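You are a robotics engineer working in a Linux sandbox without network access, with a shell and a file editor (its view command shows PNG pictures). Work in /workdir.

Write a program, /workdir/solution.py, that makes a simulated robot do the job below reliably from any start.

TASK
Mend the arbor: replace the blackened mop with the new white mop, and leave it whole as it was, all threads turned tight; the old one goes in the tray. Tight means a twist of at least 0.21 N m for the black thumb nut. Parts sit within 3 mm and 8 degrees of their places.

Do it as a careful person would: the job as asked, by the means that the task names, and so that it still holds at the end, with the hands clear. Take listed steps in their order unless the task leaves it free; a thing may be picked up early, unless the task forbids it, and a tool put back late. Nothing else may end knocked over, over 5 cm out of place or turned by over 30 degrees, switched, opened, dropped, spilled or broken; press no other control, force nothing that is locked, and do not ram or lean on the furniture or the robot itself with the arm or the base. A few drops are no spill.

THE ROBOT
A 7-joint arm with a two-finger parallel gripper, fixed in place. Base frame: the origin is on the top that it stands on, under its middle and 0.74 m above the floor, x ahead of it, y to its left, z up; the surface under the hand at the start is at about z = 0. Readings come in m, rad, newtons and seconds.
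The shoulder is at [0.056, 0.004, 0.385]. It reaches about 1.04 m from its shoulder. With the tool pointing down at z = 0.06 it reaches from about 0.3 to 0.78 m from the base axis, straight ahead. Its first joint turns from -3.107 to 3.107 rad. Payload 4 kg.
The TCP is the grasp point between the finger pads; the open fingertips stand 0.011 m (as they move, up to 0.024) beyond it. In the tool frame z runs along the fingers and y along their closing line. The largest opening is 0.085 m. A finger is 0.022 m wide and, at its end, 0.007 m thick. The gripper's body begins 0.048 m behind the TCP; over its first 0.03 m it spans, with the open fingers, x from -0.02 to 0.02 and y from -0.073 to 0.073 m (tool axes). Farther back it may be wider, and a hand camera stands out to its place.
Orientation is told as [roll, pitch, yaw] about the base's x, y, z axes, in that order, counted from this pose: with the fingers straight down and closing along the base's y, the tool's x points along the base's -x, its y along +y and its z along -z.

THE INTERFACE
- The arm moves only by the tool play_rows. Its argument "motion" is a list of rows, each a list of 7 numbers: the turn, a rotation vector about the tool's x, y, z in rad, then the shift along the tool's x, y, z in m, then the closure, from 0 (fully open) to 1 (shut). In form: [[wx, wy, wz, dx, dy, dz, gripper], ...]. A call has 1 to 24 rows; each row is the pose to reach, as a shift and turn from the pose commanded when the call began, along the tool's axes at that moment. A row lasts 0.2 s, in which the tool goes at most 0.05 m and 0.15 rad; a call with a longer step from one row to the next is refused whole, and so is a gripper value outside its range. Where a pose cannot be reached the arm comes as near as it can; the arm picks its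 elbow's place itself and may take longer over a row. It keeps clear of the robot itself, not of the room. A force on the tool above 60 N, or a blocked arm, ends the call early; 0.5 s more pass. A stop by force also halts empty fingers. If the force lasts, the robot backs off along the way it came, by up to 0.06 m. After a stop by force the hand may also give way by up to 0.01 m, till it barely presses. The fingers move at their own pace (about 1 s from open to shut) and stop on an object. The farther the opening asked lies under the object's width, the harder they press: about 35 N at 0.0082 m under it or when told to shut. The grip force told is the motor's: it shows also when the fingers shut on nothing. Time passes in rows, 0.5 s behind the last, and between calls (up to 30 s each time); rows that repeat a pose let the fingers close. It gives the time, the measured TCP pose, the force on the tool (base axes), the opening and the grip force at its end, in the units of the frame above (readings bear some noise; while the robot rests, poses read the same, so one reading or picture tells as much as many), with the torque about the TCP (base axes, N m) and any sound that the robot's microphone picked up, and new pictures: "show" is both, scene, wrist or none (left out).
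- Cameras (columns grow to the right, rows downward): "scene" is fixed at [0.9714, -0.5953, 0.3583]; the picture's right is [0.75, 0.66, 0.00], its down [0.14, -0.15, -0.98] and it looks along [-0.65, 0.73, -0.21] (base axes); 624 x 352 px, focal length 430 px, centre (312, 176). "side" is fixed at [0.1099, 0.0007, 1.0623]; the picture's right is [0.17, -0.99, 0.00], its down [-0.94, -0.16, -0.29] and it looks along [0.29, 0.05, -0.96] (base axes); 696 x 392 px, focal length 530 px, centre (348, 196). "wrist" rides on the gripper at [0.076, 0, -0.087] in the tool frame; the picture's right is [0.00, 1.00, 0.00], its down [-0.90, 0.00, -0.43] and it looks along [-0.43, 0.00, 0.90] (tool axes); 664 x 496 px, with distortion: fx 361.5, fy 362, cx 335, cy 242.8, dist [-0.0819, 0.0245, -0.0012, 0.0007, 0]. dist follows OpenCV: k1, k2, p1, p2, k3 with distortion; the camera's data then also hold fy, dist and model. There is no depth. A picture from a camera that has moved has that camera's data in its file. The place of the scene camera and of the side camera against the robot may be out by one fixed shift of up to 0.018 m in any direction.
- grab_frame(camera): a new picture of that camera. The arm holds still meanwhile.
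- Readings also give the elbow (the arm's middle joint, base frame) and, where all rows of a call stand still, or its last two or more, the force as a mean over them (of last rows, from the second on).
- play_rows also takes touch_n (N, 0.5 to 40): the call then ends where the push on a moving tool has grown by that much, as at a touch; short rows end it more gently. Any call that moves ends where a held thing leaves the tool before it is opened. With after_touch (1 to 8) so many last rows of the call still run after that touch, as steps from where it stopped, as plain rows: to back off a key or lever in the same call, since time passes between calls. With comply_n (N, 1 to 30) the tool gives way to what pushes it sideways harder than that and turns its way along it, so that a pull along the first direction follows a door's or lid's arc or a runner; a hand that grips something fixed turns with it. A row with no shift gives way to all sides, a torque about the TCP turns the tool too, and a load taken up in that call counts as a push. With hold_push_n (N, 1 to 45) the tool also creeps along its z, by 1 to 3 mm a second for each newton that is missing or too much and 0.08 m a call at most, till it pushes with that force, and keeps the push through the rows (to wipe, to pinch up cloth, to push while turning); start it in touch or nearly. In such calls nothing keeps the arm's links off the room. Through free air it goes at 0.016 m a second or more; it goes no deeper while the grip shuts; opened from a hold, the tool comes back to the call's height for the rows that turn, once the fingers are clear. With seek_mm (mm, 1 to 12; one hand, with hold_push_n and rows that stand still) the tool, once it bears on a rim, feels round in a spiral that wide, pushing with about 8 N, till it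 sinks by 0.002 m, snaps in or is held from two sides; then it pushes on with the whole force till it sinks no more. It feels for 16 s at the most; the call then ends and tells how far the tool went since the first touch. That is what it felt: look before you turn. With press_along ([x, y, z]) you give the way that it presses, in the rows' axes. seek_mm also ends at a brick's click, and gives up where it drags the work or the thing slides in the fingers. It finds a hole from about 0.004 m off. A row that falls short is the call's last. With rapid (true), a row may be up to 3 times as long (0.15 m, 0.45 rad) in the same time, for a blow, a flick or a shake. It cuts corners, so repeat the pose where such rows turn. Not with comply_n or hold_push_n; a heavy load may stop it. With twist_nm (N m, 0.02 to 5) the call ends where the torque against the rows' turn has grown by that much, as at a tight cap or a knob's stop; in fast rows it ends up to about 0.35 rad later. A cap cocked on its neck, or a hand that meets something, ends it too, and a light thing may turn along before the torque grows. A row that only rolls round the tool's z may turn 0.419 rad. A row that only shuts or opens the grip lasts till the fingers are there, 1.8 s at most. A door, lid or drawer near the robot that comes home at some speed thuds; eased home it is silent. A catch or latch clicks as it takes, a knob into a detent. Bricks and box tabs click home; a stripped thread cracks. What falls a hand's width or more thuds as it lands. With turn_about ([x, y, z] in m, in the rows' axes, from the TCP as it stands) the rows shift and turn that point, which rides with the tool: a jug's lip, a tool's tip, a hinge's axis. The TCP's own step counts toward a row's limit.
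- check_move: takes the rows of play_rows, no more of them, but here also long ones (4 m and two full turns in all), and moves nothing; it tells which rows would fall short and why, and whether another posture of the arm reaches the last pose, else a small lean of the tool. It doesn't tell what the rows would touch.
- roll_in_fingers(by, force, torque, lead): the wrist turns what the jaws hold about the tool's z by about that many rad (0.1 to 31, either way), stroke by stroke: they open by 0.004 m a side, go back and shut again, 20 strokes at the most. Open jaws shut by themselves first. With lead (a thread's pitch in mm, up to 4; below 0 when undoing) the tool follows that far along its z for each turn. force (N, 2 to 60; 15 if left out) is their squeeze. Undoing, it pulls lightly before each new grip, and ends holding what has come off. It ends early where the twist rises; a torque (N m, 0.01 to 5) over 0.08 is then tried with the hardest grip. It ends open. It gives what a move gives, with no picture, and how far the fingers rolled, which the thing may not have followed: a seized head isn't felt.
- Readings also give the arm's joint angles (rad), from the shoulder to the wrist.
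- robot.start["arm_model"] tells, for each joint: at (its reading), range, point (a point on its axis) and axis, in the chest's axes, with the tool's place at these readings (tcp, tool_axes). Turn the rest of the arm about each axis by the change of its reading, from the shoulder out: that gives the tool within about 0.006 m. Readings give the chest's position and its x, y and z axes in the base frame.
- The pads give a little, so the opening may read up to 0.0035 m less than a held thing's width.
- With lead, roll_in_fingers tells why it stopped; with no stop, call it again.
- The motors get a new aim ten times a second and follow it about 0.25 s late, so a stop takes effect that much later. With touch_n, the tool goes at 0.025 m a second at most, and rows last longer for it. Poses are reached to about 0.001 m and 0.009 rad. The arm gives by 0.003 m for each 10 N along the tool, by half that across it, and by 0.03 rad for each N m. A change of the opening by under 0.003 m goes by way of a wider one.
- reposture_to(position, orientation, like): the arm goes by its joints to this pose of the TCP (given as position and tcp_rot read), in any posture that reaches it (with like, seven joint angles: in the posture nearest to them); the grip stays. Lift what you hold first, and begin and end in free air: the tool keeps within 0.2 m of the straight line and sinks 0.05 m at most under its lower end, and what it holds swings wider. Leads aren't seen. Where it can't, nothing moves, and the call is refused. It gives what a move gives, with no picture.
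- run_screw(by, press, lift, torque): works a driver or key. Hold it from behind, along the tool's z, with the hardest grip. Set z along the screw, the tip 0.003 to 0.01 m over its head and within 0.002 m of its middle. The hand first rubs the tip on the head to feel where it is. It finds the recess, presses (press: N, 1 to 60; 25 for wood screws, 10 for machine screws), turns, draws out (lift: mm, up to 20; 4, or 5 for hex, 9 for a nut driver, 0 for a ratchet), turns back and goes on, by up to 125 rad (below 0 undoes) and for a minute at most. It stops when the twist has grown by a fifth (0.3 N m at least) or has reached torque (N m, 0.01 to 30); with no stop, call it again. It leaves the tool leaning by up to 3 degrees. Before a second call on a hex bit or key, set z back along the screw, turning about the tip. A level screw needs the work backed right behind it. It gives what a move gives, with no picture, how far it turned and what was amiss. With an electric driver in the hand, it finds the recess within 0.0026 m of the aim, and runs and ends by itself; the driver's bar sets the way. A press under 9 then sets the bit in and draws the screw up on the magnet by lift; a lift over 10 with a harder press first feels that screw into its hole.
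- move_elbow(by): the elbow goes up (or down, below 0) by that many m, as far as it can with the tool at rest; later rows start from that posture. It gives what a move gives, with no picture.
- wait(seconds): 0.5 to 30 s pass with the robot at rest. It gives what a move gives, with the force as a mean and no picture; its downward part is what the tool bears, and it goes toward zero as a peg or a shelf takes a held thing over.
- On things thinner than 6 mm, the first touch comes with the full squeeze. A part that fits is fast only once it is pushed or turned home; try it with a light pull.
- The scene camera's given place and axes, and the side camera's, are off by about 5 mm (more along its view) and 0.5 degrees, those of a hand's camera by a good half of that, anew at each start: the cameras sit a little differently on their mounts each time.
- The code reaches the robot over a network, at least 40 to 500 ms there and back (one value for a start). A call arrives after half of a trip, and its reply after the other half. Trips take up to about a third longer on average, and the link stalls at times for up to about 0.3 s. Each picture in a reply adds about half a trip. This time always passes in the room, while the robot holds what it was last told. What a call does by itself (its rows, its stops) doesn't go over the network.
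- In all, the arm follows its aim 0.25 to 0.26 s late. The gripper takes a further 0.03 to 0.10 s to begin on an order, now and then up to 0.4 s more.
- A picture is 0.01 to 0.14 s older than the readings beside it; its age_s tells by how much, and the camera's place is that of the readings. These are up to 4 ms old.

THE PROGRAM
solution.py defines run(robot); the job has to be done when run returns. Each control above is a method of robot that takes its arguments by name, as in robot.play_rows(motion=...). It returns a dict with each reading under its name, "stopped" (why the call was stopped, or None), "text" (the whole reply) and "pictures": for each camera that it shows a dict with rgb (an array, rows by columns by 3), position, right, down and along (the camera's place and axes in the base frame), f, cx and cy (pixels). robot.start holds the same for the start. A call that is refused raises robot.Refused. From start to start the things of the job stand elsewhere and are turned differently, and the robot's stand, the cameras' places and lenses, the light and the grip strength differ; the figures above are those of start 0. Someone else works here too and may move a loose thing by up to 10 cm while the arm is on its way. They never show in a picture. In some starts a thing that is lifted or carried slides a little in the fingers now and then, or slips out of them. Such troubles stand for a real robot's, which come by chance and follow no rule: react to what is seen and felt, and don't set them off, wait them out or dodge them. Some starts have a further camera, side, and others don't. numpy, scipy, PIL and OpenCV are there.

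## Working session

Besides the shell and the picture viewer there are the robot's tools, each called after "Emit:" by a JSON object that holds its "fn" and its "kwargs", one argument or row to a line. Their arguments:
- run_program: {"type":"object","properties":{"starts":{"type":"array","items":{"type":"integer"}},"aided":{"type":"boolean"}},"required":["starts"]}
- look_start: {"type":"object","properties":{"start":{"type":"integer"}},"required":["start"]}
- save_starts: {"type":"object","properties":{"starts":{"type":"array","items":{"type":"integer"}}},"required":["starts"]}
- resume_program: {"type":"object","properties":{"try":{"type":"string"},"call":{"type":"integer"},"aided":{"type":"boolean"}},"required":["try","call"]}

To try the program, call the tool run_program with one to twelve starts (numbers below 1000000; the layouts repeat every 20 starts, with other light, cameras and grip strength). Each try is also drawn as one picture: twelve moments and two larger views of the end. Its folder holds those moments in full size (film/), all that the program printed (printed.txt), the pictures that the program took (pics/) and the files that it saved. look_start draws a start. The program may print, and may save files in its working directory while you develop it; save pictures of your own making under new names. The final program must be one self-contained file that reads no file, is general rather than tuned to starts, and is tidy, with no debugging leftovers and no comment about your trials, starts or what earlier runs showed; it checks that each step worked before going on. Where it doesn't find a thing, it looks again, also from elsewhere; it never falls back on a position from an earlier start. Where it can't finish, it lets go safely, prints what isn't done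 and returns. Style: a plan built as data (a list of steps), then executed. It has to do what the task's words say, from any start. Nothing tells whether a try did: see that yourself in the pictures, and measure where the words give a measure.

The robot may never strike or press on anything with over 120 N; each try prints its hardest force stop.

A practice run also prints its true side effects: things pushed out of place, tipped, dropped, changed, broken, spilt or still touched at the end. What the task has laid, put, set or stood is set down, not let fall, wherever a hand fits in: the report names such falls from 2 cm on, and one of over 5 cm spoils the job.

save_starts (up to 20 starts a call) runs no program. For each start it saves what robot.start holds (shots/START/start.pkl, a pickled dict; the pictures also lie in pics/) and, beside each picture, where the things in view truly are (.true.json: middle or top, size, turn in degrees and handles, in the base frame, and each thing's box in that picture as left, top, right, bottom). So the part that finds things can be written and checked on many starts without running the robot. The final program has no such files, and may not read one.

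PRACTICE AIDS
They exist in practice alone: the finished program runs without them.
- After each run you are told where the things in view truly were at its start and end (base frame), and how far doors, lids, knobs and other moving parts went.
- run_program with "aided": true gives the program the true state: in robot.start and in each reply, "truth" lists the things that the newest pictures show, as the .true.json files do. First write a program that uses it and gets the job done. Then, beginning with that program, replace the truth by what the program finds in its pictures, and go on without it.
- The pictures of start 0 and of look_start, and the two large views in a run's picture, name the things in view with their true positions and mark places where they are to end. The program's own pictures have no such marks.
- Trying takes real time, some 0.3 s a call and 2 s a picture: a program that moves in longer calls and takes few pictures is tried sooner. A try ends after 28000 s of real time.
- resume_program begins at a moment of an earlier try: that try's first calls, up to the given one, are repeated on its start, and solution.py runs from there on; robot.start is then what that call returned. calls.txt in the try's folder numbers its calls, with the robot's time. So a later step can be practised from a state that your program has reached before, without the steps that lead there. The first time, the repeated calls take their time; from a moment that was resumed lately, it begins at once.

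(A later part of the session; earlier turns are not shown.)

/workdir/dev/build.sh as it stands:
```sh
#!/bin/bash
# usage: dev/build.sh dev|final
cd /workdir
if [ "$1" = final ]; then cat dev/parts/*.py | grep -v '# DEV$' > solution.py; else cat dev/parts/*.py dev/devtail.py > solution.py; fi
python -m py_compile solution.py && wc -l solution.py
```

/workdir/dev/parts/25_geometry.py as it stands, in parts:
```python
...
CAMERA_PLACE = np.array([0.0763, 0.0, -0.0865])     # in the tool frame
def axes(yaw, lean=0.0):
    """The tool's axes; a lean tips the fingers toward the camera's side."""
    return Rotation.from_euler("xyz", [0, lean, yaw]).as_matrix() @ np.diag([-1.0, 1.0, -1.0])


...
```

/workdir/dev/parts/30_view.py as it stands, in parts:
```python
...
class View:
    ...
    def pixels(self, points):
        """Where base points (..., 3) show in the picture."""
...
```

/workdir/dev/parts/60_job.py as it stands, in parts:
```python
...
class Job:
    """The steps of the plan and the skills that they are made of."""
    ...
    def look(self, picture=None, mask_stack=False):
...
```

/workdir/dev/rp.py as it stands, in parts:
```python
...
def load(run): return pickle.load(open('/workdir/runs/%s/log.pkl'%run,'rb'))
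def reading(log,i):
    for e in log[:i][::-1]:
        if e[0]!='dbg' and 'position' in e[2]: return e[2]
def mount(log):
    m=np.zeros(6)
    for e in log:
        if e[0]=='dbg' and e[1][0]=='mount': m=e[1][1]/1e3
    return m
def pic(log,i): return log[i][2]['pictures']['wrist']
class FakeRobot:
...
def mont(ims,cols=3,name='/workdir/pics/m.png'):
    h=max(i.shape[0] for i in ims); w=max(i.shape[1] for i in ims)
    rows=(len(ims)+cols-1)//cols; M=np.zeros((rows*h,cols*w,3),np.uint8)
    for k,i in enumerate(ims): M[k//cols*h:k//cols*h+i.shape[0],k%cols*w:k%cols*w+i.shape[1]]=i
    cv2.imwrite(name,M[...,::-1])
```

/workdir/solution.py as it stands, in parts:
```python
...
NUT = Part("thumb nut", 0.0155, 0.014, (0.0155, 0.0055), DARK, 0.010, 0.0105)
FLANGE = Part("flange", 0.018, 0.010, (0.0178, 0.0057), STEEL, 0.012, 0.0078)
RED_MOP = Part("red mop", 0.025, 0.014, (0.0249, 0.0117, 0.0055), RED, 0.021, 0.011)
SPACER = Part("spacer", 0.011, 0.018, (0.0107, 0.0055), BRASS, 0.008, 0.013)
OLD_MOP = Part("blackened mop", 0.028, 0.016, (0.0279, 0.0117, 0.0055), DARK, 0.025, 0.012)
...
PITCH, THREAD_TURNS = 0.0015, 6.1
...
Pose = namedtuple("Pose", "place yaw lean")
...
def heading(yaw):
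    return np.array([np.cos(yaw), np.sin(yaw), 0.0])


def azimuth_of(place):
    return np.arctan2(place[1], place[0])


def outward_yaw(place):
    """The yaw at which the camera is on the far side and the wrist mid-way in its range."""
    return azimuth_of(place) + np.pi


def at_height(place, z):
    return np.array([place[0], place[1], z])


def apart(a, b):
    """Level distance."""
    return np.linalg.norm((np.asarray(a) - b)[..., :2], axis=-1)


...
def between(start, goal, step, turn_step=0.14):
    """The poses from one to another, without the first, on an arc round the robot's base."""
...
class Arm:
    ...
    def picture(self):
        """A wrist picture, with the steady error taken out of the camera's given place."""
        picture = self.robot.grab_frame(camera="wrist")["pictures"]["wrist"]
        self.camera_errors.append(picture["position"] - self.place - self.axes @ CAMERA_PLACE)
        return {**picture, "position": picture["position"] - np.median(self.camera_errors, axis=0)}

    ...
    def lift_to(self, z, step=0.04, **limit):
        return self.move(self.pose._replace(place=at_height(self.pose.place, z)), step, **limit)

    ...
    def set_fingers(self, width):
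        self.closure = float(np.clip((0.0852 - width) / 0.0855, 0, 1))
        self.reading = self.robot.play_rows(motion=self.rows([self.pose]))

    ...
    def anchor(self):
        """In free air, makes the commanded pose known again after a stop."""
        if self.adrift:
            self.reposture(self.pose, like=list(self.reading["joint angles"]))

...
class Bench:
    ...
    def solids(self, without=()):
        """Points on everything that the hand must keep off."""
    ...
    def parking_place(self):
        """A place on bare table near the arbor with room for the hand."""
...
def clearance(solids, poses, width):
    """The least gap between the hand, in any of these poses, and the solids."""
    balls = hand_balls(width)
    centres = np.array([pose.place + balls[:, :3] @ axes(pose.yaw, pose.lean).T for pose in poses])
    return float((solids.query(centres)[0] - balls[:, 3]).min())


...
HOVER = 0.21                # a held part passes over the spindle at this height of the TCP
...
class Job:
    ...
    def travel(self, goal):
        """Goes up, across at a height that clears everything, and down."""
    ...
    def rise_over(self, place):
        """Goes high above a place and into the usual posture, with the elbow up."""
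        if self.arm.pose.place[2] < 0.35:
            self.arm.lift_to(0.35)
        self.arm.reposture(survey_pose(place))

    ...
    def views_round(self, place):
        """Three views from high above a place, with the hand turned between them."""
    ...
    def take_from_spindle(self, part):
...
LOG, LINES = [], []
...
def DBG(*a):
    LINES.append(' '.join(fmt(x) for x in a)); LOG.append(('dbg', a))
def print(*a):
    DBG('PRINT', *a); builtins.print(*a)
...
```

```bash
cd /workdir && df -h . | tail -1 && du -sh runs && nproc && free -g | head -2 && cat > dev/probe6.py <<'E'
# probe: drop parts while carrying, and take pictures of where they lie
NAMES = {NUT: 'black thumb nut', FLANGE: 'steel flange', RED_MOP: 'red felt mop', SPACER: 'brass spacer', OLD_MOP: 'blackened mop'}
def drop(job, part):
    arm, bench, robot = job.arm, job.bench, job.arm.robot
    rng = np.random.default_rng(int(abs(bench.arbor.place[0]) * 1e5) + len(bench.stack))
    if not job.held: job.take_from_spindle(part)
    place = bench.parking_place()
    arm.anchor()
    goal = Pose(at_height(place, HOVER), outward_yaw(place) if not arm.pose.lean else arm.pose.yaw, arm.pose.lean)
    mid = between(arm.pose, goal, 0.04)
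    k = int(rng.integers(0, len(mid) + 1))
    poses = mid + between(goal, goal._replace(place=at_height(place, 0.10)), 0.04)
    rows = arm.rows(poses)[:24]
    for r in rows[k:]: r[6] = (0.0852 - 2 * part.radius - 0.008) / 0.0855
    arm.closure = rows[-1][6]
    arm.reading = robot.play_rows(motion=rows[:max(len(mid), k + 2)])
    arm.pose = poses[:max(len(mid), k + 2)][-1]
    job.held = None
    arm.set_fingers(0.085)
    arm.lift_to(0.3)
    n = len(LOG); job.views_round(bench.arbor.place)
    got = [t for e in LOG[n:] if e[0] == 'grab_frame' for t in e[2]['truth'] if t['name'] == NAMES[part]
           and not (apart(t['centre'], bench.arbor.place) < 0.006 and t['centre'][2] < 0.085)]
    DBG('SURVEY', part.name, [i for i in range(n, len(LOG)) if LOG[i][0] == 'grab_frame'])
    if not got:
        print(part.name, 'not in view'); return
    t = got[-1]; c = np.array(t['centre'])
    print(part.name, 'k', k, len(mid), 'r %.2f' % apart(c, 0), 'from arbor %.3f' % apart(c, bench.arbor.place), 'z', c[2], 'tilt', t['tilt'], 'yaw', t['yaw'])
    if apart(c, bench.arbor.place) < 0.006:
        bench.stack.append(part); bench.nut_rise = PITCH * THREAD_TURNS
        return drop(job, part)
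    bench.lying[part] = at_height(c, c[2] + part.height / 2)
    over = np.clip(apart(c, 0), 0.40, 0.66) * heading(azimuth_of(c))
    pose = Pose(at_height(over, 0.26), outward_yaw(c), 0.0)
    n = len(LOG)
    for turn in (0.0, -1.6, 1.6):
        p = pose._replace(yaw=pose.yaw + turn)
        if clearance(bench.solids(), between(pose, p, 0.02), 0.085) < 0.02: p = p._replace(place=at_height(p.place, 0.36))
        try:
            job.travel(p); arm.picture()
        except Trouble as e: print('look', e); arm.lift_to(0.3)
    DBG('CLOSE', part.name, [i for i in range(n, len(LOG)) if LOG[i][0] == 'grab_frame'], t)
    job.rise_over(bench.arbor.place)
PLAN = PLAN[:2] + [('drop', drop, p) for p in (NUT, FLANGE, RED_MOP, SPACER, OLD_MOP)]
TRIES = 1
E
dev/build.sh dev && cat dev/probe6.py >> solution.py && python -m py_compile solution.py
```

```text
/dev/vda        252G  3.4G   78G   5% /
2.0G	runs
2
               total        used        free      shared  buff/cache   available
Mem:               3           0           3           0           0           3
1137 solution.py
```

Emit:
{"fn": "run_program", "kwargs": {
  "starts": [0,1,2,3,4,6,7,9,10,11,12,13],
  "aided": true
}}

```text
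start 0: the program ran to its end; ended at 392 s after 204 calls; force stops 0; side effects: ar spent was dropped, not set down; picture: runs/020_start0/film.png
truly, at the start (base frame, m): arbor block middle [0.392, 0.18, 0.083], turned 30.0 degrees; steel flange middle [0.392, 0.18, 0.05], turned 30.0 degrees; yellow sisal mop middle [0.392, 0.18, 0.062], turned 30.0 degrees; brass spacer middle [0.392, 0.18, 0.078], turned 30.0 degrees; white mop middle [0.421, 0.053, 0.008], turned 167.0 degrees; brass spacer middle [0.392, 0.18, 0.112], turned 30.0 degrees; red felt mop middle [0.392, 0.18, 0.128], turned 30.0 degrees; steel flange middle [0.392, 0.18, 0.14], turned 30.0 degrees; black thumb nut middle [0.392, 0.18, 0.152], turned 30.0 degrees; blackened mop middle [0.392, 0.18, 0.095], turned 30.0 degrees; scrap top [0.608, 0.025, 0.004], turned -44.0 degrees
truly, at the end (base frame, m): arbor block middle [0.392, 0.18, 0.083], turned 30.0 degrees; steel flange middle [0.392, 0.18, 0.05], turned 30.0 degrees; yellow sisal mop middle [0.392, 0.18, 0.062], turned 30.0 degrees; brass spacer middle [0.392, 0.18, 0.078], turned 30.0 degrees; white mop middle [0.421, 0.053, 0.008], turned 167.0 degrees; brass spacer middle [0.56, 0.056, 0.009], turned 10.0 degrees; red felt mop middle [0.493, 0.235, 0.007], turned 33.0 degrees; steel flange middle [0.624, 0.131, 0.005], turned -106.0 degrees; black thumb nut middle [0.611, 0.182, 0.007], turned 43.0 degrees; blackened mop middle [0.515, 0.133, 0.008], turned 36.0 degrees; scrap top [0.616, 0.016, 0.004], turned -49.0 degrees; arbor leaflet middle [0.214, 0.374, 0.133], turned 0.0 degrees
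thumb nut k 2 15 r 0.64 from arbor 0.220 z 0.007 tilt 180 yaw 43.0
flange k 0 4 r 0.64 from arbor 0.237 z 0.005 tilt 0 yaw -106.0
red mop k 2 4 r 0.55 from arbor 0.116 z 0.007 tilt 0 yaw 33.0
spacer k 0 4 r 0.56 from arbor 0.209 z 0.009 tilt 0 yaw 10.0
blackened mop k 0 4 r 0.43 from arbor 0.000 z 0.095 tilt 0 yaw 31.0
blackened mop k 3 4 r 0.53 from arbor 0.132 z 0.008 tilt 0 yaw 36.0
Done: the white mop is on, the nut is tight and the blackened mop is in the tray.
real 463 s

start 1: the program ran to its end; ended at 434 s after 204 calls; force stops 0; side effects: ar spent was dropped, not set down; picture: runs/020_start1/film.png
truly, at the start (base frame, m): arbor block middle [0.646, 0.097, 0.083], turned 177.0 degrees; steel flange middle [0.646, 0.097, 0.05], turned 177.0 degrees; yellow sisal mop middle [0.646, 0.097, 0.062], turned 177.0 degrees; brass spacer middle [0.646, 0.097, 0.078], turned 177.0 degrees; white mop middle [0.487, 0.064, 0.008], turned -157.0 degrees; brass spacer middle [0.646, 0.097, 0.112], turned 177.0 degrees; red felt mop middle [0.646, 0.097, 0.128], turned 177.0 degrees; steel flange middle [0.646, 0.097, 0.14], turned 177.0 degrees; black thumb nut middle [0.646, 0.097, 0.152], turned 177.0 degrees; blackened mop middle [0.646, 0.097, 0.095], turned 177.0 degrees; scrap top [0.413, 0.236, 0.004], turned 170.0 degrees
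truly, at the end (base frame, m): arbor block middle [0.646, 0.097, 0.083], turned 177.0 degrees; steel flange middle [0.646, 0.097, 0.05], turned 177.0 degrees; yellow sisal mop middle [0.646, 0.097, 0.062], turned 177.0 degrees; brass spacer middle [0.646, 0.097, 0.078], turned 177.0 degrees; white mop middle [0.487, 0.064, 0.008], turned -157.0 degrees; brass spacer middle [0.637, 0.038, 0.009], turned 106.0 degrees; red felt mop middle [0.577, 0.165, 0.021], turned -174.0 degrees; steel flange middle [0.597, 0.249, 0.005], turned 5.0 degrees; black thumb nut middle [0.651, 0.354, 0.007], turned 36.0 degrees; blackened mop middle [0.54, -0.002, 0.008], turned 172.0 degrees; scrap top [0.413, 0.236, 0.004], turned 170.0 degrees
thumb nut k 3 12 r 0.74 from arbor 0.257 z 0.007 tilt 180 yaw 36.0
flange k 1 4 r 0.65 from arbor 0.160 z 0.005 tilt 180 yaw 5.0
red mop k 2 4 r 0.60 from arbor 0.097 z 0.021 tilt 39 yaw -174.0
spacer k 1 7 r 0.64 from arbor 0.060 z 0.009 tilt 180 yaw 106.0
blackened mop k 0 7 r 0.65 from arbor 0.000 z 0.095 tilt 0 yaw 177.0
blackened mop k 4 6 r 0.54 from arbor 0.145 z 0.008 tilt 0 yaw 172.0
Done: the white mop is on, the nut is tight and the blackened mop is in the tray.
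real 493 s

start 2: the program ran to its end; ended at 371 s after 185 calls; force stops 0; side effects: ar spent was dropped, not set down; picture: runs/020_start2/film.png
truly, at the start (base frame, m): arbor block middle [0.633, 0.14, 0.083], turned 60.0 degrees; steel flange middle [0.633, 0.14, 0.05], turned 60.0 degrees; yellow sisal mop middle [0.633, 0.14, 0.062], turned 60.0 degrees; brass spacer middle [0.633, 0.14, 0.078], turned 60.0 degrees; white mop middle [0.525, 0.0, 0.008], turned 116.0 degrees; brass spacer middle [0.633, 0.14, 0.112], turned 60.0 degrees; red felt mop middle [0.633, 0.14, 0.128], turned 60.0 degrees; steel flange middle [0.633, 0.14, 0.14], turned 60.0 degrees; black thumb nut middle [0.633, 0.14, 0.152], turned 60.0 degrees; blackened mop middle [0.633, 0.14, 0.095], turned 60.0 degrees; scrap top [0.834, 0.108, 0.004], turned 22.0 degrees; arbor leaflet middle [0.282, 0.256, 0.133], turned -15.0 degrees
truly, at the end (base frame, m): arbor block middle [0.633, 0.14, 0.083], turned 60.0 degrees; steel flange middle [0.633, 0.14, 0.05], turned 60.0 degrees; yellow sisal mop middle [0.633, 0.14, 0.062], turned 60.0 degrees; brass spacer middle [0.633, 0.14, 0.078], turned 60.0 degrees; white mop middle [0.525, 0.0, 0.008], turned 116.0 degrees; brass spacer middle [0.439, 0.043, 0.009], turned 42.0 degrees; red felt mop middle [0.537, 0.127, 0.007], turned 92.0 degrees; steel flange middle [0.613, -0.073, 0.017], turned -14.0 degrees; black thumb nut middle [0.637, 0.025, 0.007], turned 119.0 degrees; blackened mop middle [0.579, -0.032, 0.008], turned 63.0 degrees; scrap top [0.834, 0.108, 0.004], turned 22.0 degrees
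thumb nut k 11 15 r 0.64 from arbor 0.115 z 0.007 tilt 0 yaw 119.0
flange k 5 6 r 0.62 from arbor 0.214 z 0.017 tilt 90 yaw -14.0
red mop k 0 6 r 0.55 from arbor 0.098 z 0.007 tilt 0 yaw 92.0
spacer k 5 6 r 0.44 from arbor 0.218 z 0.009 tilt 0 yaw 42.0
blackened mop k 4 8 r 0.58 from arbor 0.181 z 0.008 tilt 0 yaw 63.0
Done: the white mop is on, the nut is tight and the blackened mop is in the tray.
real 446 s

start 3: the program ran to its end; ended at 359 s after 185 calls; force stops 0; side effects: ar spent was dropped, not set down; picture: runs/020_start3/film.png
truly, at the start (base frame, m): arbor block middle [0.441, 0.499, 0.083], turned 178.0 degrees; yellow sisal mop middle [0.441, 0.499, 0.062], turned 178.0 degrees; white mop middle [0.288, 0.392, 0.008], turned 122.0 degrees; brass spacer middle [0.441, 0.499, 0.112], turned 178.0 degrees; red felt mop middle [0.441, 0.499, 0.128], turned 178.0 degrees; steel flange middle [0.441, 0.499, 0.14], turned 178.0 degrees; black thumb nut middle [0.441, 0.499, 0.152], turned 178.0 degrees; blackened mop middle [0.441, 0.499, 0.095], turned 178.0 degrees; scrap top [0.084, 0.31, 0.004], turned -139.0 degrees; tray middle [0.084, 0.31, 0.013], turned -139.0 degrees
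truly, at the end (base frame, m): arbor block middle [0.441, 0.499, 0.083], turned 178.0 degrees; yellow sisal mop middle [0.441, 0.499, 0.062], turned 178.0 degrees; brass spacer middle [0.441, 0.499, 0.078], turned 178.0 degrees; white mop middle [0.288, 0.392, 0.008], turned 122.0 degrees; brass spacer middle [0.281, 0.488, 0.009], turned -159.0 degrees; red felt mop middle [0.345, 0.56, 0.007], turned -173.0 degrees; steel flange middle [0.406, 0.378, 0.005], turned -74.0 degrees; black thumb nut middle [0.32, 0.529, 0.007], turned -73.0 degrees; blackened mop middle [0.353, 0.548, 0.029], turned 174.0 degrees; scrap top [0.084, 0.31, 0.004], turned -139.0 degrees; arbor leaflet middle [0.646, 0.367, 0.133], turned -128.0 degrees
thumb nut k 9 12 r 0.62 from arbor 0.124 z 0.007 tilt 0 yaw -73.0
flange k 3 4 r 0.55 from arbor 0.126 z 0.005 tilt 180 yaw -74.0
red mop k 0 5 r 0.66 from arbor 0.113 z 0.007 tilt 0 yaw -173.0
spacer k 4 6 r 0.56 from arbor 0.160 z 0.009 tilt 0 yaw -159.0
blackened mop k 2 6 r 0.65 from arbor 0.101 z 0.029 tilt 16 yaw 174.0
Done: the white mop is on, the nut is tight and the blackened mop is in the tray.
real 460 s

start 4: the program ran to its end; ended at 475 s after 204 calls; force stops 0; side effects: ar spent was dropped, not set down; picture: runs/020_start4/film.png
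truly, at the start (base frame, m): arbor block middle [0.442, 0.299, 0.083], turned -28.0 degrees; yellow sisal mop middle [0.442, 0.299, 0.062], turned -28.0 degrees; brass spacer middle [0.442, 0.299, 0.078], turned -28.0 degrees; white mop middle [0.584, 0.281, 0.008], turned 13.0 degrees; brass spacer middle [0.442, 0.299, 0.112], turned -28.0 degrees; red felt mop middle [0.442, 0.299, 0.128], turned -28.0 degrees; steel flange middle [0.442, 0.299, 0.14], turned -28.0 degrees; black thumb nut middle [0.442, 0.299, 0.152], turned -28.0 degrees; blackened mop middle [0.442, 0.299, 0.095], turned -28.0 degrees; scrap top [0.661, 0.112, 0.004], turned -71.0 degrees; arbor leaflet middle [0.264, 0.55, 0.133], turned 2.0 degrees
truly, at the end (base frame, m): arbor block middle [0.442, 0.298, 0.083], turned -28.0 degrees; yellow sisal mop middle [0.442, 0.298, 0.062], turned -28.0 degrees; brass spacer middle [0.442, 0.298, 0.078], turned -28.0 degrees; white mop middle [0.584, 0.281, 0.008], turned 13.0 degrees; brass spacer middle [0.312, 0.254, 0.009], turned -44.0 degrees; red felt mop middle [0.42, 0.184, 0.007], turned -22.0 degrees; steel flange middle [0.27, 0.434, 0.005], turned -39.0 degrees; black thumb nut middle [0.4, 0.3, 0.044], turned 77.0 degrees; blackened mop middle [0.542, 0.42, 0.008], turned -27.0 degrees; scrap top [0.661, 0.112, 0.004], turned -71.0 degrees
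thumb nut k 2 12 r 0.51 from arbor 0.041 z 0.044 tilt 90 yaw 77.0
flange k 1 4 r 0.51 from arbor 0.219 z 0.005 tilt 0 yaw -39.0
red mop k 0 4 r 0.46 from arbor 0.117 z 0.007 tilt 0 yaw -22.0
spacer k 0 4 r 0.53 from arbor 0.001 z 0.112 tilt 0 yaw -40.0
spacer k 3 4 r 0.40 from arbor 0.137 z 0.009 tilt 0 yaw -44.0
blackened mop k 4 4 r 0.69 from arbor 0.158 z 0.008 tilt 0 yaw -27.0
Done: the white mop is on, the nut is tight and the blackened mop is in the tray.
real 523 s

start 6: the program ran to its end; ended at 349 s after 185 calls; force stops 0; side effects: ar spent was dropped, not set down; picture: runs/020_start6/film.png
truly, at the start (base frame, m): arbor block middle [0.485, 0.028, 0.083], turned 43.0 degrees; yellow sisal mop middle [0.485, 0.028, 0.062], turned 43.0 degrees; white mop middle [0.655, -0.067, 0.008], turned -112.0 degrees; brass spacer middle [0.485, 0.028, 0.112], turned 43.0 degrees; red felt mop middle [0.485, 0.028, 0.128], turned 43.0 degrees; steel flange middle [0.485, 0.028, 0.14], turned 43.0 degrees; black thumb nut middle [0.485, 0.028, 0.152], turned 43.0 degrees; blackened mop middle [0.485, 0.028, 0.095], turned 43.0 degrees; scrap top [0.851, -0.105, 0.004], turned -40.0 degrees
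truly, at the end (base frame, m): arbor block middle [0.485, 0.028, 0.083], turned 43.0 degrees; yellow sisal mop middle [0.485, 0.028, 0.062], turned 43.0 degrees; brass spacer middle [0.485, 0.028, 0.078], turned 43.0 degrees; white mop middle [0.655, -0.067, 0.008], turned -112.0 degrees; brass spacer middle [0.484, -0.025, 0.037], turned 5.0 degrees; red felt mop middle [0.591, 0.035, 0.007], turned 39.0 degrees; steel flange middle [0.439, -0.057, 0.005], turned 19.0 degrees; black thumb nut middle [0.513, -0.081, 0.007], turned 124.0 degrees; blackened mop middle [0.522, -0.036, 0.008], turned -33.0 degrees; scrap top [0.851, -0.105, 0.004], turned -40.0 degrees; arbor leaflet middle [0.385, 0.231, 0.133], turned 0.0 degrees
thumb nut k 9 15 r 0.52 from arbor 0.113 z 0.007 tilt 0 yaw 124.0
flange k 2 4 r 0.44 from arbor 0.096 z 0.005 tilt 0 yaw 19.0
red mop k 0 4 r 0.59 from arbor 0.107 z 0.007 tilt 0 yaw 39.0
spacer k 1 5 r 0.48 from arbor 0.053 z 0.037 tilt 0 yaw 4.0
blackened mop k 1 5 r 0.52 from arbor 0.074 z 0.008 tilt 180 yaw -33.0
Done: the white mop is on, the nut is tight and the blackened mop is in the tray.
real 435 s

start 7: the program ran to its end; ended at 410 s after 185 calls; force stops 0; side effects: ar spent was dropped, not set down; picture: runs/020_start7/film.png
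truly, at the start (base frame, m): arbor block middle [0.593, 0.106, 0.083], turned 13.0 degrees; yellow sisal mop middle [0.593, 0.106, 0.062], turned 13.0 degrees; white mop middle [0.576, -0.049, 0.008], turned -106.0 degrees; brass spacer middle [0.593, 0.106, 0.112], turned 13.0 degrees; red felt mop middle [0.593, 0.106, 0.128], turned 13.0 degrees; steel flange middle [0.593, 0.106, 0.14], turned 13.0 degrees; black thumb nut middle [0.593, 0.106, 0.152], turned 13.0 degrees; blackened mop middle [0.593, 0.106, 0.095], turned 13.0 degrees; scrap top [0.773, 0.031, 0.004], turned -8.0 degrees
truly, at the end (base frame, m): arbor block middle [0.593, 0.106, 0.083], turned 13.0 degrees; yellow sisal mop middle [0.593, 0.106, 0.062], turned 13.0 degrees; brass spacer middle [0.593, 0.106, 0.078], turned 12.0 degrees; white mop middle [0.576, -0.049, 0.008], turned -106.0 degrees; brass spacer middle [0.559, 0.225, 0.009], turned 12.0 degrees; red felt mop middle [0.519, 0.001, 0.007], turned -7.0 degrees; steel flange middle [0.589, 0.195, 0.005], turned 5.0 degrees; black thumb nut middle [0.473, 0.078, 0.007], turned 83.0 degrees; blackened mop middle [0.491, 0.127, 0.008], turned 34.0 degrees; scrap top [0.773, 0.031, 0.004], turned -8.0 degrees
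thumb nut k 6 13 r 0.48 from arbor 0.123 z 0.007 tilt 180 yaw 83.0
flange k 2 4 r 0.62 from arbor 0.089 z 0.005 tilt 0 yaw 5.0
red mop k 0 5 r 0.52 from arbor 0.129 z 0.007 tilt 0 yaw -7.0
spacer k 3 5 r 0.60 from arbor 0.124 z 0.009 tilt 0 yaw 12.0
blackened mop k 2 5 r 0.51 from arbor 0.104 z 0.008 tilt 0 yaw 34.0
Done: the white mop is on, the nut is tight and the blackened mop is in the tray.
real 504 s

start 9: the program ran to its end; ended at 380 s after 185 calls; force stops 0; side effects: ar spent was dropped, not set down; picture: runs/020_start9/film.png
truly, at the start (base frame, m): arbor block middle [0.503, 0.343, 0.083], turned -24.0 degrees; steel flange middle [0.503, 0.343, 0.05], turned -24.0 degrees; yellow sisal mop middle [0.503, 0.343, 0.062], turned -24.0 degrees; brass spacer middle [0.503, 0.343, 0.078], turned -24.0 degrees; white mop middle [0.574, 0.115, 0.008], turned -37.0 degrees; brass spacer middle [0.503, 0.343, 0.112], turned -24.0 degrees; red felt mop middle [0.503, 0.343, 0.128], turned -24.0 degrees; steel flange middle [0.503, 0.343, 0.14], turned -24.0 degrees; black thumb nut middle [0.503, 0.343, 0.152], turned -24.0 degrees; blackened mop middle [0.503, 0.343, 0.095], turned -24.0 degrees; scrap top [0.693, 0.339, 0.004], turned 8.0 degrees; arbor leaflet middle [0.32, 0.549, 0.133], turned 5.0 degrees
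truly, at the end (base frame, m): arbor block middle [0.503, 0.343, 0.083], turned -24.0 degrees; steel flange middle [0.503, 0.343, 0.05], turned -24.0 degrees; yellow sisal mop middle [0.503, 0.343, 0.062], turned -24.0 degrees; brass spacer middle [0.503, 0.343, 0.078], turned -24.0 degrees; white mop middle [0.574, 0.115, 0.008], turned -37.0 degrees; brass spacer middle [0.554, 0.264, 0.01], turned -103.0 degrees; red felt mop middle [0.406, 0.256, 0.007], turned -31.0 degrees; steel flange middle [0.331, 0.435, 0.017], turned 107.0 degrees; black thumb nut middle [0.47, 0.232, 0.007], turned 101.0 degrees; blackened mop middle [0.322, 0.182, 0.008], turned 38.0 degrees; scrap top [0.693, 0.339, 0.004], turned 8.0 degrees; arbor leaflet middle [0.32, 0.549, 0.133], turned 5.0 degrees
thumb nut k 4 15 r 0.52 from arbor 0.116 z 0.007 tilt 0 yaw 101.0
flange k 1 4 r 0.55 from arbor 0.195 z 0.017 tilt 90 yaw 107.0
red mop k 3 4 r 0.48 from arbor 0.130 z 0.007 tilt 0 yaw -31.0
spacer k 2 4 r 0.61 from arbor 0.094 z 0.01 tilt 90 yaw -103.0
blackened mop k 3 4 r 0.37 from arbor 0.242 z 0.008 tilt 0 yaw 38.0
Done: the white mop is on, the nut is tight and the blackened mop is in the tray.
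real 481 s

start 10: the program ran to its end; ended at 403 s after 185 calls; force stops 0; side effects: ar spent was dropped, not set down; picture: runs/020_start10/film.png
truly, at the start (base frame, m): arbor block middle [0.43, 0.117, 0.083], turned 15.0 degrees; yellow sisal mop middle [0.43, 0.117, 0.062], turned 15.0 degrees; white mop middle [0.584, 0.007, 0.008], turned -158.0 degrees; brass spacer middle [0.43, 0.117, 0.112], turned 15.0 degrees; red felt mop middle [0.43, 0.117, 0.128], turned 15.0 degrees; steel flange middle [0.43, 0.117, 0.14], turned 15.0 degrees; black thumb nut middle [0.43, 0.117, 0.152], turned 15.0 degrees; blackened mop middle [0.43, 0.117, 0.095], turned 15.0 degrees; scrap top [0.559, -0.14, 0.004], turned 76.0 degrees
truly, at the end (base frame, m): arbor block middle [0.43, 0.117, 0.083], turned 15.0 degrees; yellow sisal mop middle [0.43, 0.117, 0.062], turned 15.0 degrees; brass spacer middle [0.43, 0.117, 0.078], turned 15.0 degrees; white mop middle [0.584, 0.007, 0.008], turned -158.0 degrees; brass spacer middle [0.498, 0.263, 0.009], turned 27.0 degrees; red felt mop middle [0.401, -0.009, 0.007], turned 18.0 degrees; steel flange middle [0.568, 0.145, 0.005], turned 178.0 degrees; black thumb nut middle [0.473, 0.129, 0.035], turned 149.0 degrees; blackened mop middle [0.548, 0.176, 0.014], turned -157.0 degrees; scrap top [0.559, -0.14, 0.004], turned 76.0 degrees
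thumb nut k 3 13 r 0.49 from arbor 0.047 z 0.035 tilt 0 yaw 149.0
flange k 1 4 r 0.59 from arbor 0.141 z 0.005 tilt 180 yaw 178.0
red mop k 3 4 r 0.40 from arbor 0.129 z 0.007 tilt 0 yaw 18.0
spacer k 4 4 r 0.56 from arbor 0.161 z 0.009 tilt 0 yaw 27.0
blackened mop k 1 5 r 0.58 from arbor 0.132 z 0.014 tilt 168 yaw -157.0
Done: the white mop is on, the nut is tight and the blackened mop is in the tray.
real 485 s

start 11: the program ran to its end; ended at 377 s after 189 calls; force stops 0; side effects: ar spent was dropped, not set down; picture: runs/020_start11/film.png
truly, at the start (base frame, m): arbor block middle [0.618, 0.233, 0.083], turned -103.0 degrees; steel flange middle [0.618, 0.233, 0.05], turned -103.0 degrees; yellow sisal mop middle [0.618, 0.233, 0.062], turned -103.0 degrees; brass spacer middle [0.618, 0.233, 0.078], turned -103.0 degrees; white mop middle [0.547, -0.037, 0.008], turned 25.0 degrees; brass spacer middle [0.618, 0.233, 0.112], turned -103.0 degrees; red felt mop middle [0.618, 0.233, 0.128], turned -103.0 degrees; steel flange middle [0.618, 0.233, 0.14], turned -103.0 degrees; black thumb nut middle [0.618, 0.233, 0.152], turned -103.0 degrees; blackened mop middle [0.618, 0.233, 0.095], turned -103.0 degrees; scrap top [0.424, 0.15, 0.004], turned 37.0 degrees
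truly, at the end (base frame, m): arbor block middle [0.618, 0.233, 0.083], turned -103.0 degrees; steel flange middle [0.618, 0.233, 0.05], turned -103.0 degrees; yellow sisal mop middle [0.618, 0.233, 0.062], turned -103.0 degrees; brass spacer middle [0.618, 0.233, 0.078], turned -103.0 degrees; white mop middle [0.547, -0.037, 0.008], turned 25.0 degrees; brass spacer middle [0.58, 0.057, 0.01], turned 43.0 degrees; red felt mop middle [0.579, 0.137, 0.007], turned -108.0 degrees; steel flange middle [0.464, 0.286, 0.005], turned -73.0 degrees; black thumb nut middle [0.545, 0.349, 0.007], turned -26.0 degrees; blackened mop middle [0.484, 0.327, 0.008], turned -88.0 degrees; scrap top [0.424, 0.15, 0.004], turned 37.0 degrees; tray middle [0.424, 0.15, 0.013], turned 37.0 degrees; arbor leaflet middle [0.813, 0.111, 0.133], turned -136.0 degrees
thumb nut k 10 12 r 0.65 from arbor 0.138 z 0.007 tilt 0 yaw -26.0
flange k 4 4 r 0.55 from arbor 0.163 z 0.005 tilt 0 yaw -73.0
red mop k 2 4 r 0.59 from arbor 0.103 z 0.007 tilt 0 yaw -108.0
spacer k 3 6 r 0.58 from arbor 0.180 z 0.01 tilt 90 yaw 43.0
blackened mop k 4 6 r 0.58 from arbor 0.164 z 0.008 tilt 0 yaw -88.0
Done: the white mop is on, the nut is tight and the blackened mop is in the tray.
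real 500 s

start 12: the program ran to its end; ended at 431 s after 210 calls; force stops 0; side effects: ar spent was dropped, not set down; picture: runs/020_start12/film.png
truly, at the start (base frame, m): arbor block middle [0.372, 0.268, 0.083], turned 22.0 degrees; yellow sisal mop middle [0.372, 0.268, 0.062], turned 22.0 degrees; white mop middle [0.313, 0.402, 0.008], turned 37.0 degrees; red felt mop middle [0.372, 0.268, 0.128], turned 22.0 degrees; steel flange middle [0.372, 0.268, 0.14], turned 22.0 degrees; black thumb nut middle [0.372, 0.268, 0.152], turned 22.0 degrees; blackened mop middle [0.372, 0.268, 0.095], turned 22.0 degrees; scrap top [0.563, 0.585, 0.004], turned 34.0 degrees
truly, at the end (base frame, m): arbor block middle [0.372, 0.268, 0.083], turned 22.0 degrees; yellow sisal mop middle [0.372, 0.268, 0.062], turned 22.0 degrees; brass spacer middle [0.372, 0.268, 0.078], turned 22.0 degrees; white mop middle [0.313, 0.402, 0.008], turned 37.0 degrees; brass spacer middle [0.225, 0.342, 0.009], turned 110.0 degrees; red felt mop middle [0.502, 0.167, 0.007], turned -1.0 degrees; steel flange middle [0.396, 0.196, 0.005], turned 17.0 degrees; black thumb nut middle [0.432, 0.283, 0.035], turned 149.0 degrees; blackened mop middle [0.4, 0.357, 0.021], turned 19.0 degrees; scrap top [0.563, 0.585, 0.004], turned 34.0 degrees
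thumb nut k 5 14 r 0.52 from arbor 0.062 z 0.035 tilt 0 yaw 149.0
flange k 1 4 r 0.44 from arbor 0.076 z 0.005 tilt 0 yaw 17.0
red mop k 4 4 r 0.53 from arbor 0.164 z 0.007 tilt 0 yaw -1.0
spacer k 0 4 r 0.46 from arbor 0.000 z 0.112 tilt 0 yaw 54.0
spacer k 4 4 r 0.41 from arbor 0.165 z 0.009 tilt 0 yaw 110.0
blackened mop k 0 4 r 0.54 from arbor 0.094 z 0.021 tilt 30 yaw 19.0
Done: the white mop is on, the nut is tight and the blackened mop is in the tray.
real 504 s

start 13: the program ran to its end; ended at 430 s after 223 calls; force stops 0; side effects: ar nut on the floor; ar spent was dropped, not set down; picture: runs/020_start13/film.png
truly, at the start (base frame, m): arbor block middle [0.535, 0.352, 0.083], turned -178.0 degrees; yellow sisal mop middle [0.535, 0.352, 0.062], turned -178.0 degrees; white mop middle [0.5, 0.116, 0.008], turned -71.0 degrees; brass spacer middle [0.535, 0.352, 0.112], turned -178.0 degrees; red felt mop middle [0.535, 0.352, 0.128], turned -178.0 degrees; steel flange middle [0.535, 0.352, 0.14], turned -178.0 degrees; black thumb nut middle [0.535, 0.352, 0.152], turned -178.0 degrees; blackened mop middle [0.535, 0.352, 0.095], turned -178.0 degrees; scrap top [0.405, 0.236, 0.004], turned 119.0 degrees
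truly, at the end (base frame, m): arbor block middle [0.535, 0.352, 0.083], turned -178.0 degrees; yellow sisal mop middle [0.535, 0.352, 0.062], turned -178.0 degrees; brass spacer middle [0.535, 0.352, 0.078], turned -178.0 degrees; white mop middle [0.5, 0.116, 0.008], turned -71.0 degrees; brass spacer middle [0.337, 0.403, 0.009], turned 180.0 degrees; red felt mop middle [0.428, 0.515, 0.007], turned -168.0 degrees; steel flange middle [0.45, 0.393, 0.005], turned 38.0 degrees; black thumb nut middle [0.465, -0.247, -0.724], turned -56.0 degrees; blackened mop middle [0.424, 0.323, 0.025], turned 106.0 degrees; scrap top [0.405, 0.236, 0.004], turned 119.0 degrees; tray middle [0.405, 0.236, 0.013], turned 119.0 degrees
thumb nut k 0 12 r 0.53 from arbor 0.604 z -0.724 tilt 90 yaw -56.0
flange k 0 4 r 0.60 from arbor 0.094 z 0.005 tilt 180 yaw 38.0
red mop k 0 4 r 0.64 from arbor 0.001 z 0.128 tilt 0 yaw -176.0
red mop k 0 4 r 0.64 from arbor 0.001 z 0.128 tilt 0 yaw -178.0
red mop k 3 4 r 0.67 from arbor 0.195 z 0.007 tilt 0 yaw -168.0
spacer k 0 5 r 0.53 from arbor 0.204 z 0.009 tilt 0 yaw 180.0
blackened mop k 1 7 r 0.53 from arbor 0.115 z 0.025 tilt 137 yaw 106.0
Done: the white mop is on, the nut is tight and the blackened mop is in the tray.
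real 532 s
```

```bash
cd /workdir
cat > dev/drops.py <<'E'
exec(open('/workdir/dev/rp.py').read())
VERB=False
import os
PARTS={p.name:p for p in (NUT,FLANGE,RED_MOP,SPACER,OLD_MOP)}
def slim(p): return {k:v for k,v in p.items()}
def build():
    for s in [0,1,2,3,4,6,7,9,10,11,12,13]:
        log=load('020_start%d'%s); m=mount(log); cases=[]
        for e in log:
            if e[0]=='dbg' and e[1][0]=='SURVEY': sv=e[1][2]
            if e[0]=='dbg' and e[1][0]=='CLOSE':
                f=lambda ii:[(pic(log,i),{k:v for k,v in reading(log,i).items() if k in('position','tcp_rot','width')}) for i in ii]
                cases.append(dict(start=s,part=e[1][1],truth=e[1][3],survey=f(sv),close=f(e[1][2]),mount=m,all=log[sv[-1]][2]['truth']))
        pickle.dump(cases,open('/workdir/dev/drops_%d.pkl'%s,'wb'))
def cases(starts=(0,1,2,3,4,6,7,9,10,11,12,13)):
    for s in starts:
        for c in pickle.load(open('/workdir/dev/drops_%d.pkl'%s,'rb')):
            if c['truth']['centre'][2]>-0.1: yield c
def views(c,key):
    out=[]
    for p,r in c[key]:
        j=Job(FakeRobot(r)); j.mount=c['mount']
        pos=j.arm.place+j.arm.axes@CAMERA_PLACE
        v=j.look({**p,'position':pos}); v.rgb=p['rgb']; out.append(v)
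    return out
def around(v,c,h=45,s=3):
    x,y=v.pixels(np.array(c)).astype(int); im=np.pad(v.rgb,((200,200),(200,200),(0,0)))
    x=np.clip(x,-150,800); y=np.clip(y,-150,640)
    return cv2.resize(im[y+200-h:y+200+h,x+200-h:x+200+h],None,fx=s,fy=s,interpolation=cv2.INTER_CUBIC)
E
python - <<'E'
exec(open('/workdir/dev/drops.py').read())
build()
ims=[]
for c in cases((0,2,7,4,10,1)):
    if c['part']=='thumb nut':
        print(c['start'],c['truth'])
        ims+=[around(v,c['truth']['centre'],30,4) for v in views(c,'close')]
mont(ims,6)
E
```

```text
0 {'name': 'black thumb nut', 'centre': [0.611, 0.182, 0.007], 'size': [0.031, 0.031, 0.014], 'yaw': 43.0, 'tilt': 180, 'foot_top_z': [0.0, 0.015]}
2 {'name': 'black thumb nut', 'centre': [0.637, 0.025, 0.007], 'size': [0.031, 0.031, 0.014], 'yaw': 119.0, 'tilt': 0, 'foot_top_z': [0.0, 0.015]}
7 {'name': 'black thumb nut', 'centre': [0.473, 0.078, 0.007], 'size': [0.031, 0.031, 0.014], 'yaw': 83.0, 'tilt': 180, 'foot_top_z': [0.0, 0.015]}
4 {'name': 'black thumb nut', 'centre': [0.403, 0.31, 0.044], 'size': [0.031, 0.031, 0.014], 'yaw': 77.0, 'tilt': 90, 'foot_top_z': [0.022, 0.065]}
10 {'name': 'black thumb nut', 'centre': [0.476, 0.128, 0.035], 'size': [0.031, 0.031, 0.014], 'yaw': 149.0, 'tilt': 0, 'foot_top_z': [0.028, 0.043]}
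1 {'name': 'black thumb nut', 'centre': [0.651, 0.354, 0.007], 'size': [0.031, 0.031, 0.014], 'yaw': 36.0, 'tilt': 180, 'foot_top_z': [0.0, 0.015]}
```

View /workdir/pics/m.png

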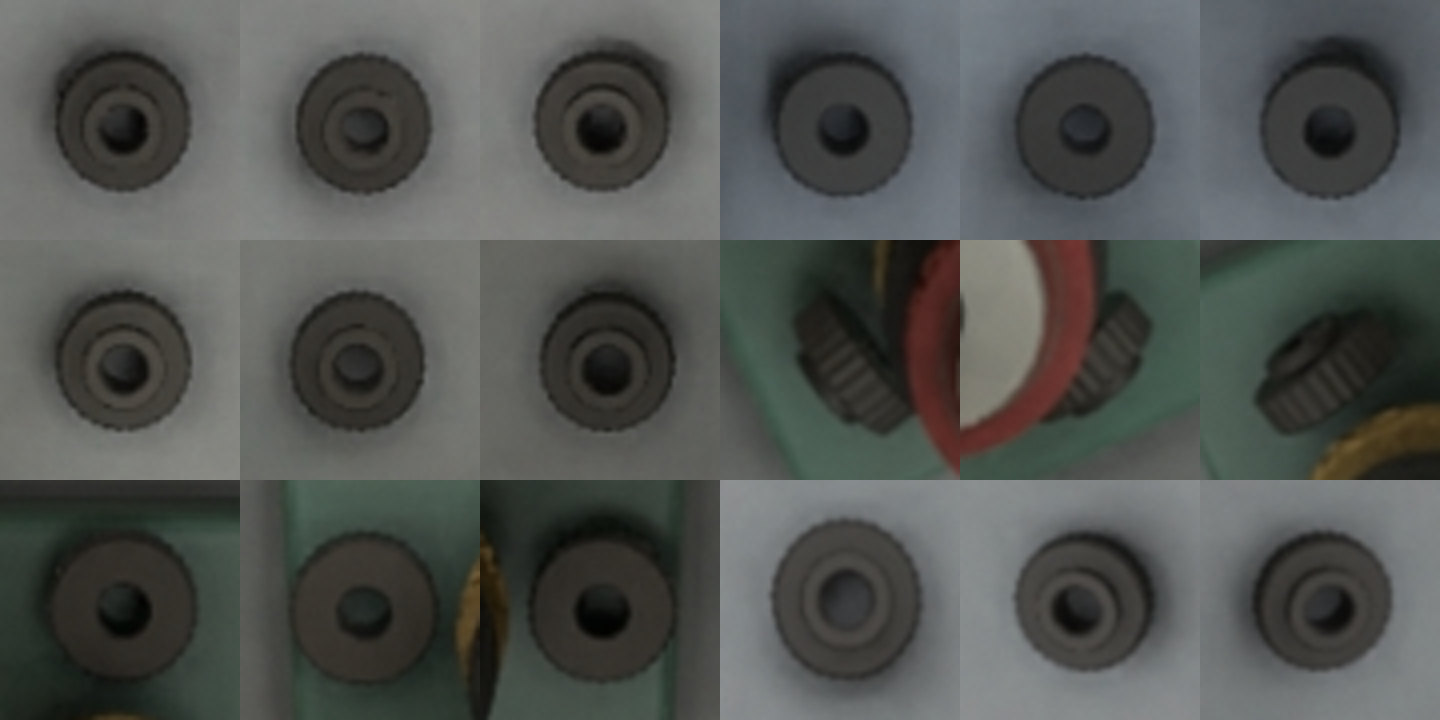

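```bash
cd /workdir && python - <<'E'
exec(open('/workdir/dev/drops.py').read())
ims=[]
sel={(1,'flange'),(0,'flange'),(2,'flange'),(9,'flange'),(9,'spacer'),(11,'spacer'),(6,'spacer'),(1,'spacer'),(1,'red mop'),(3,'blackened mop'),(12,'blackened mop'),(13,'blackened mop')}
for c in cases():
    if (c['start'],c['part']) in sel:
        print(c['start'],c['part'],c['truth']['centre'],c['truth']['tilt'],c['truth']['yaw'])
        h=54 if 'mop' in c['part'] else 36
        ims+=[around(v,c['truth']['centre'],h,108/h) for v in views(c,'close')]
mont(ims,6)
E
```

```text
0 flange [0.624, 0.131, 0.005] 0 -106.0
1 flange [0.597, 0.249, 0.005] 180 5.0
1 red mop [0.577, 0.165, 0.021] 39 -174.0
1 spacer [0.637, 0.038, 0.009] 180 106.0
2 flange [0.613, -0.073, 0.017] 90 -14.0
3 blackened mop [0.353, 0.548, 0.029] 16 174.0
6 spacer [0.484, -0.025, 0.037] 0 4.0
9 flange [0.331, 0.435, 0.017] 90 107.0
9 spacer [0.554, 0.264, 0.01] 90 -103.0
11 spacer [0.58, 0.057, 0.01] 90 43.0
12 blackened mop [0.4, 0.357, 0.021] 30 19.0
13 blackened mop [0.424, 0.323, 0.025] 137 106.0
```

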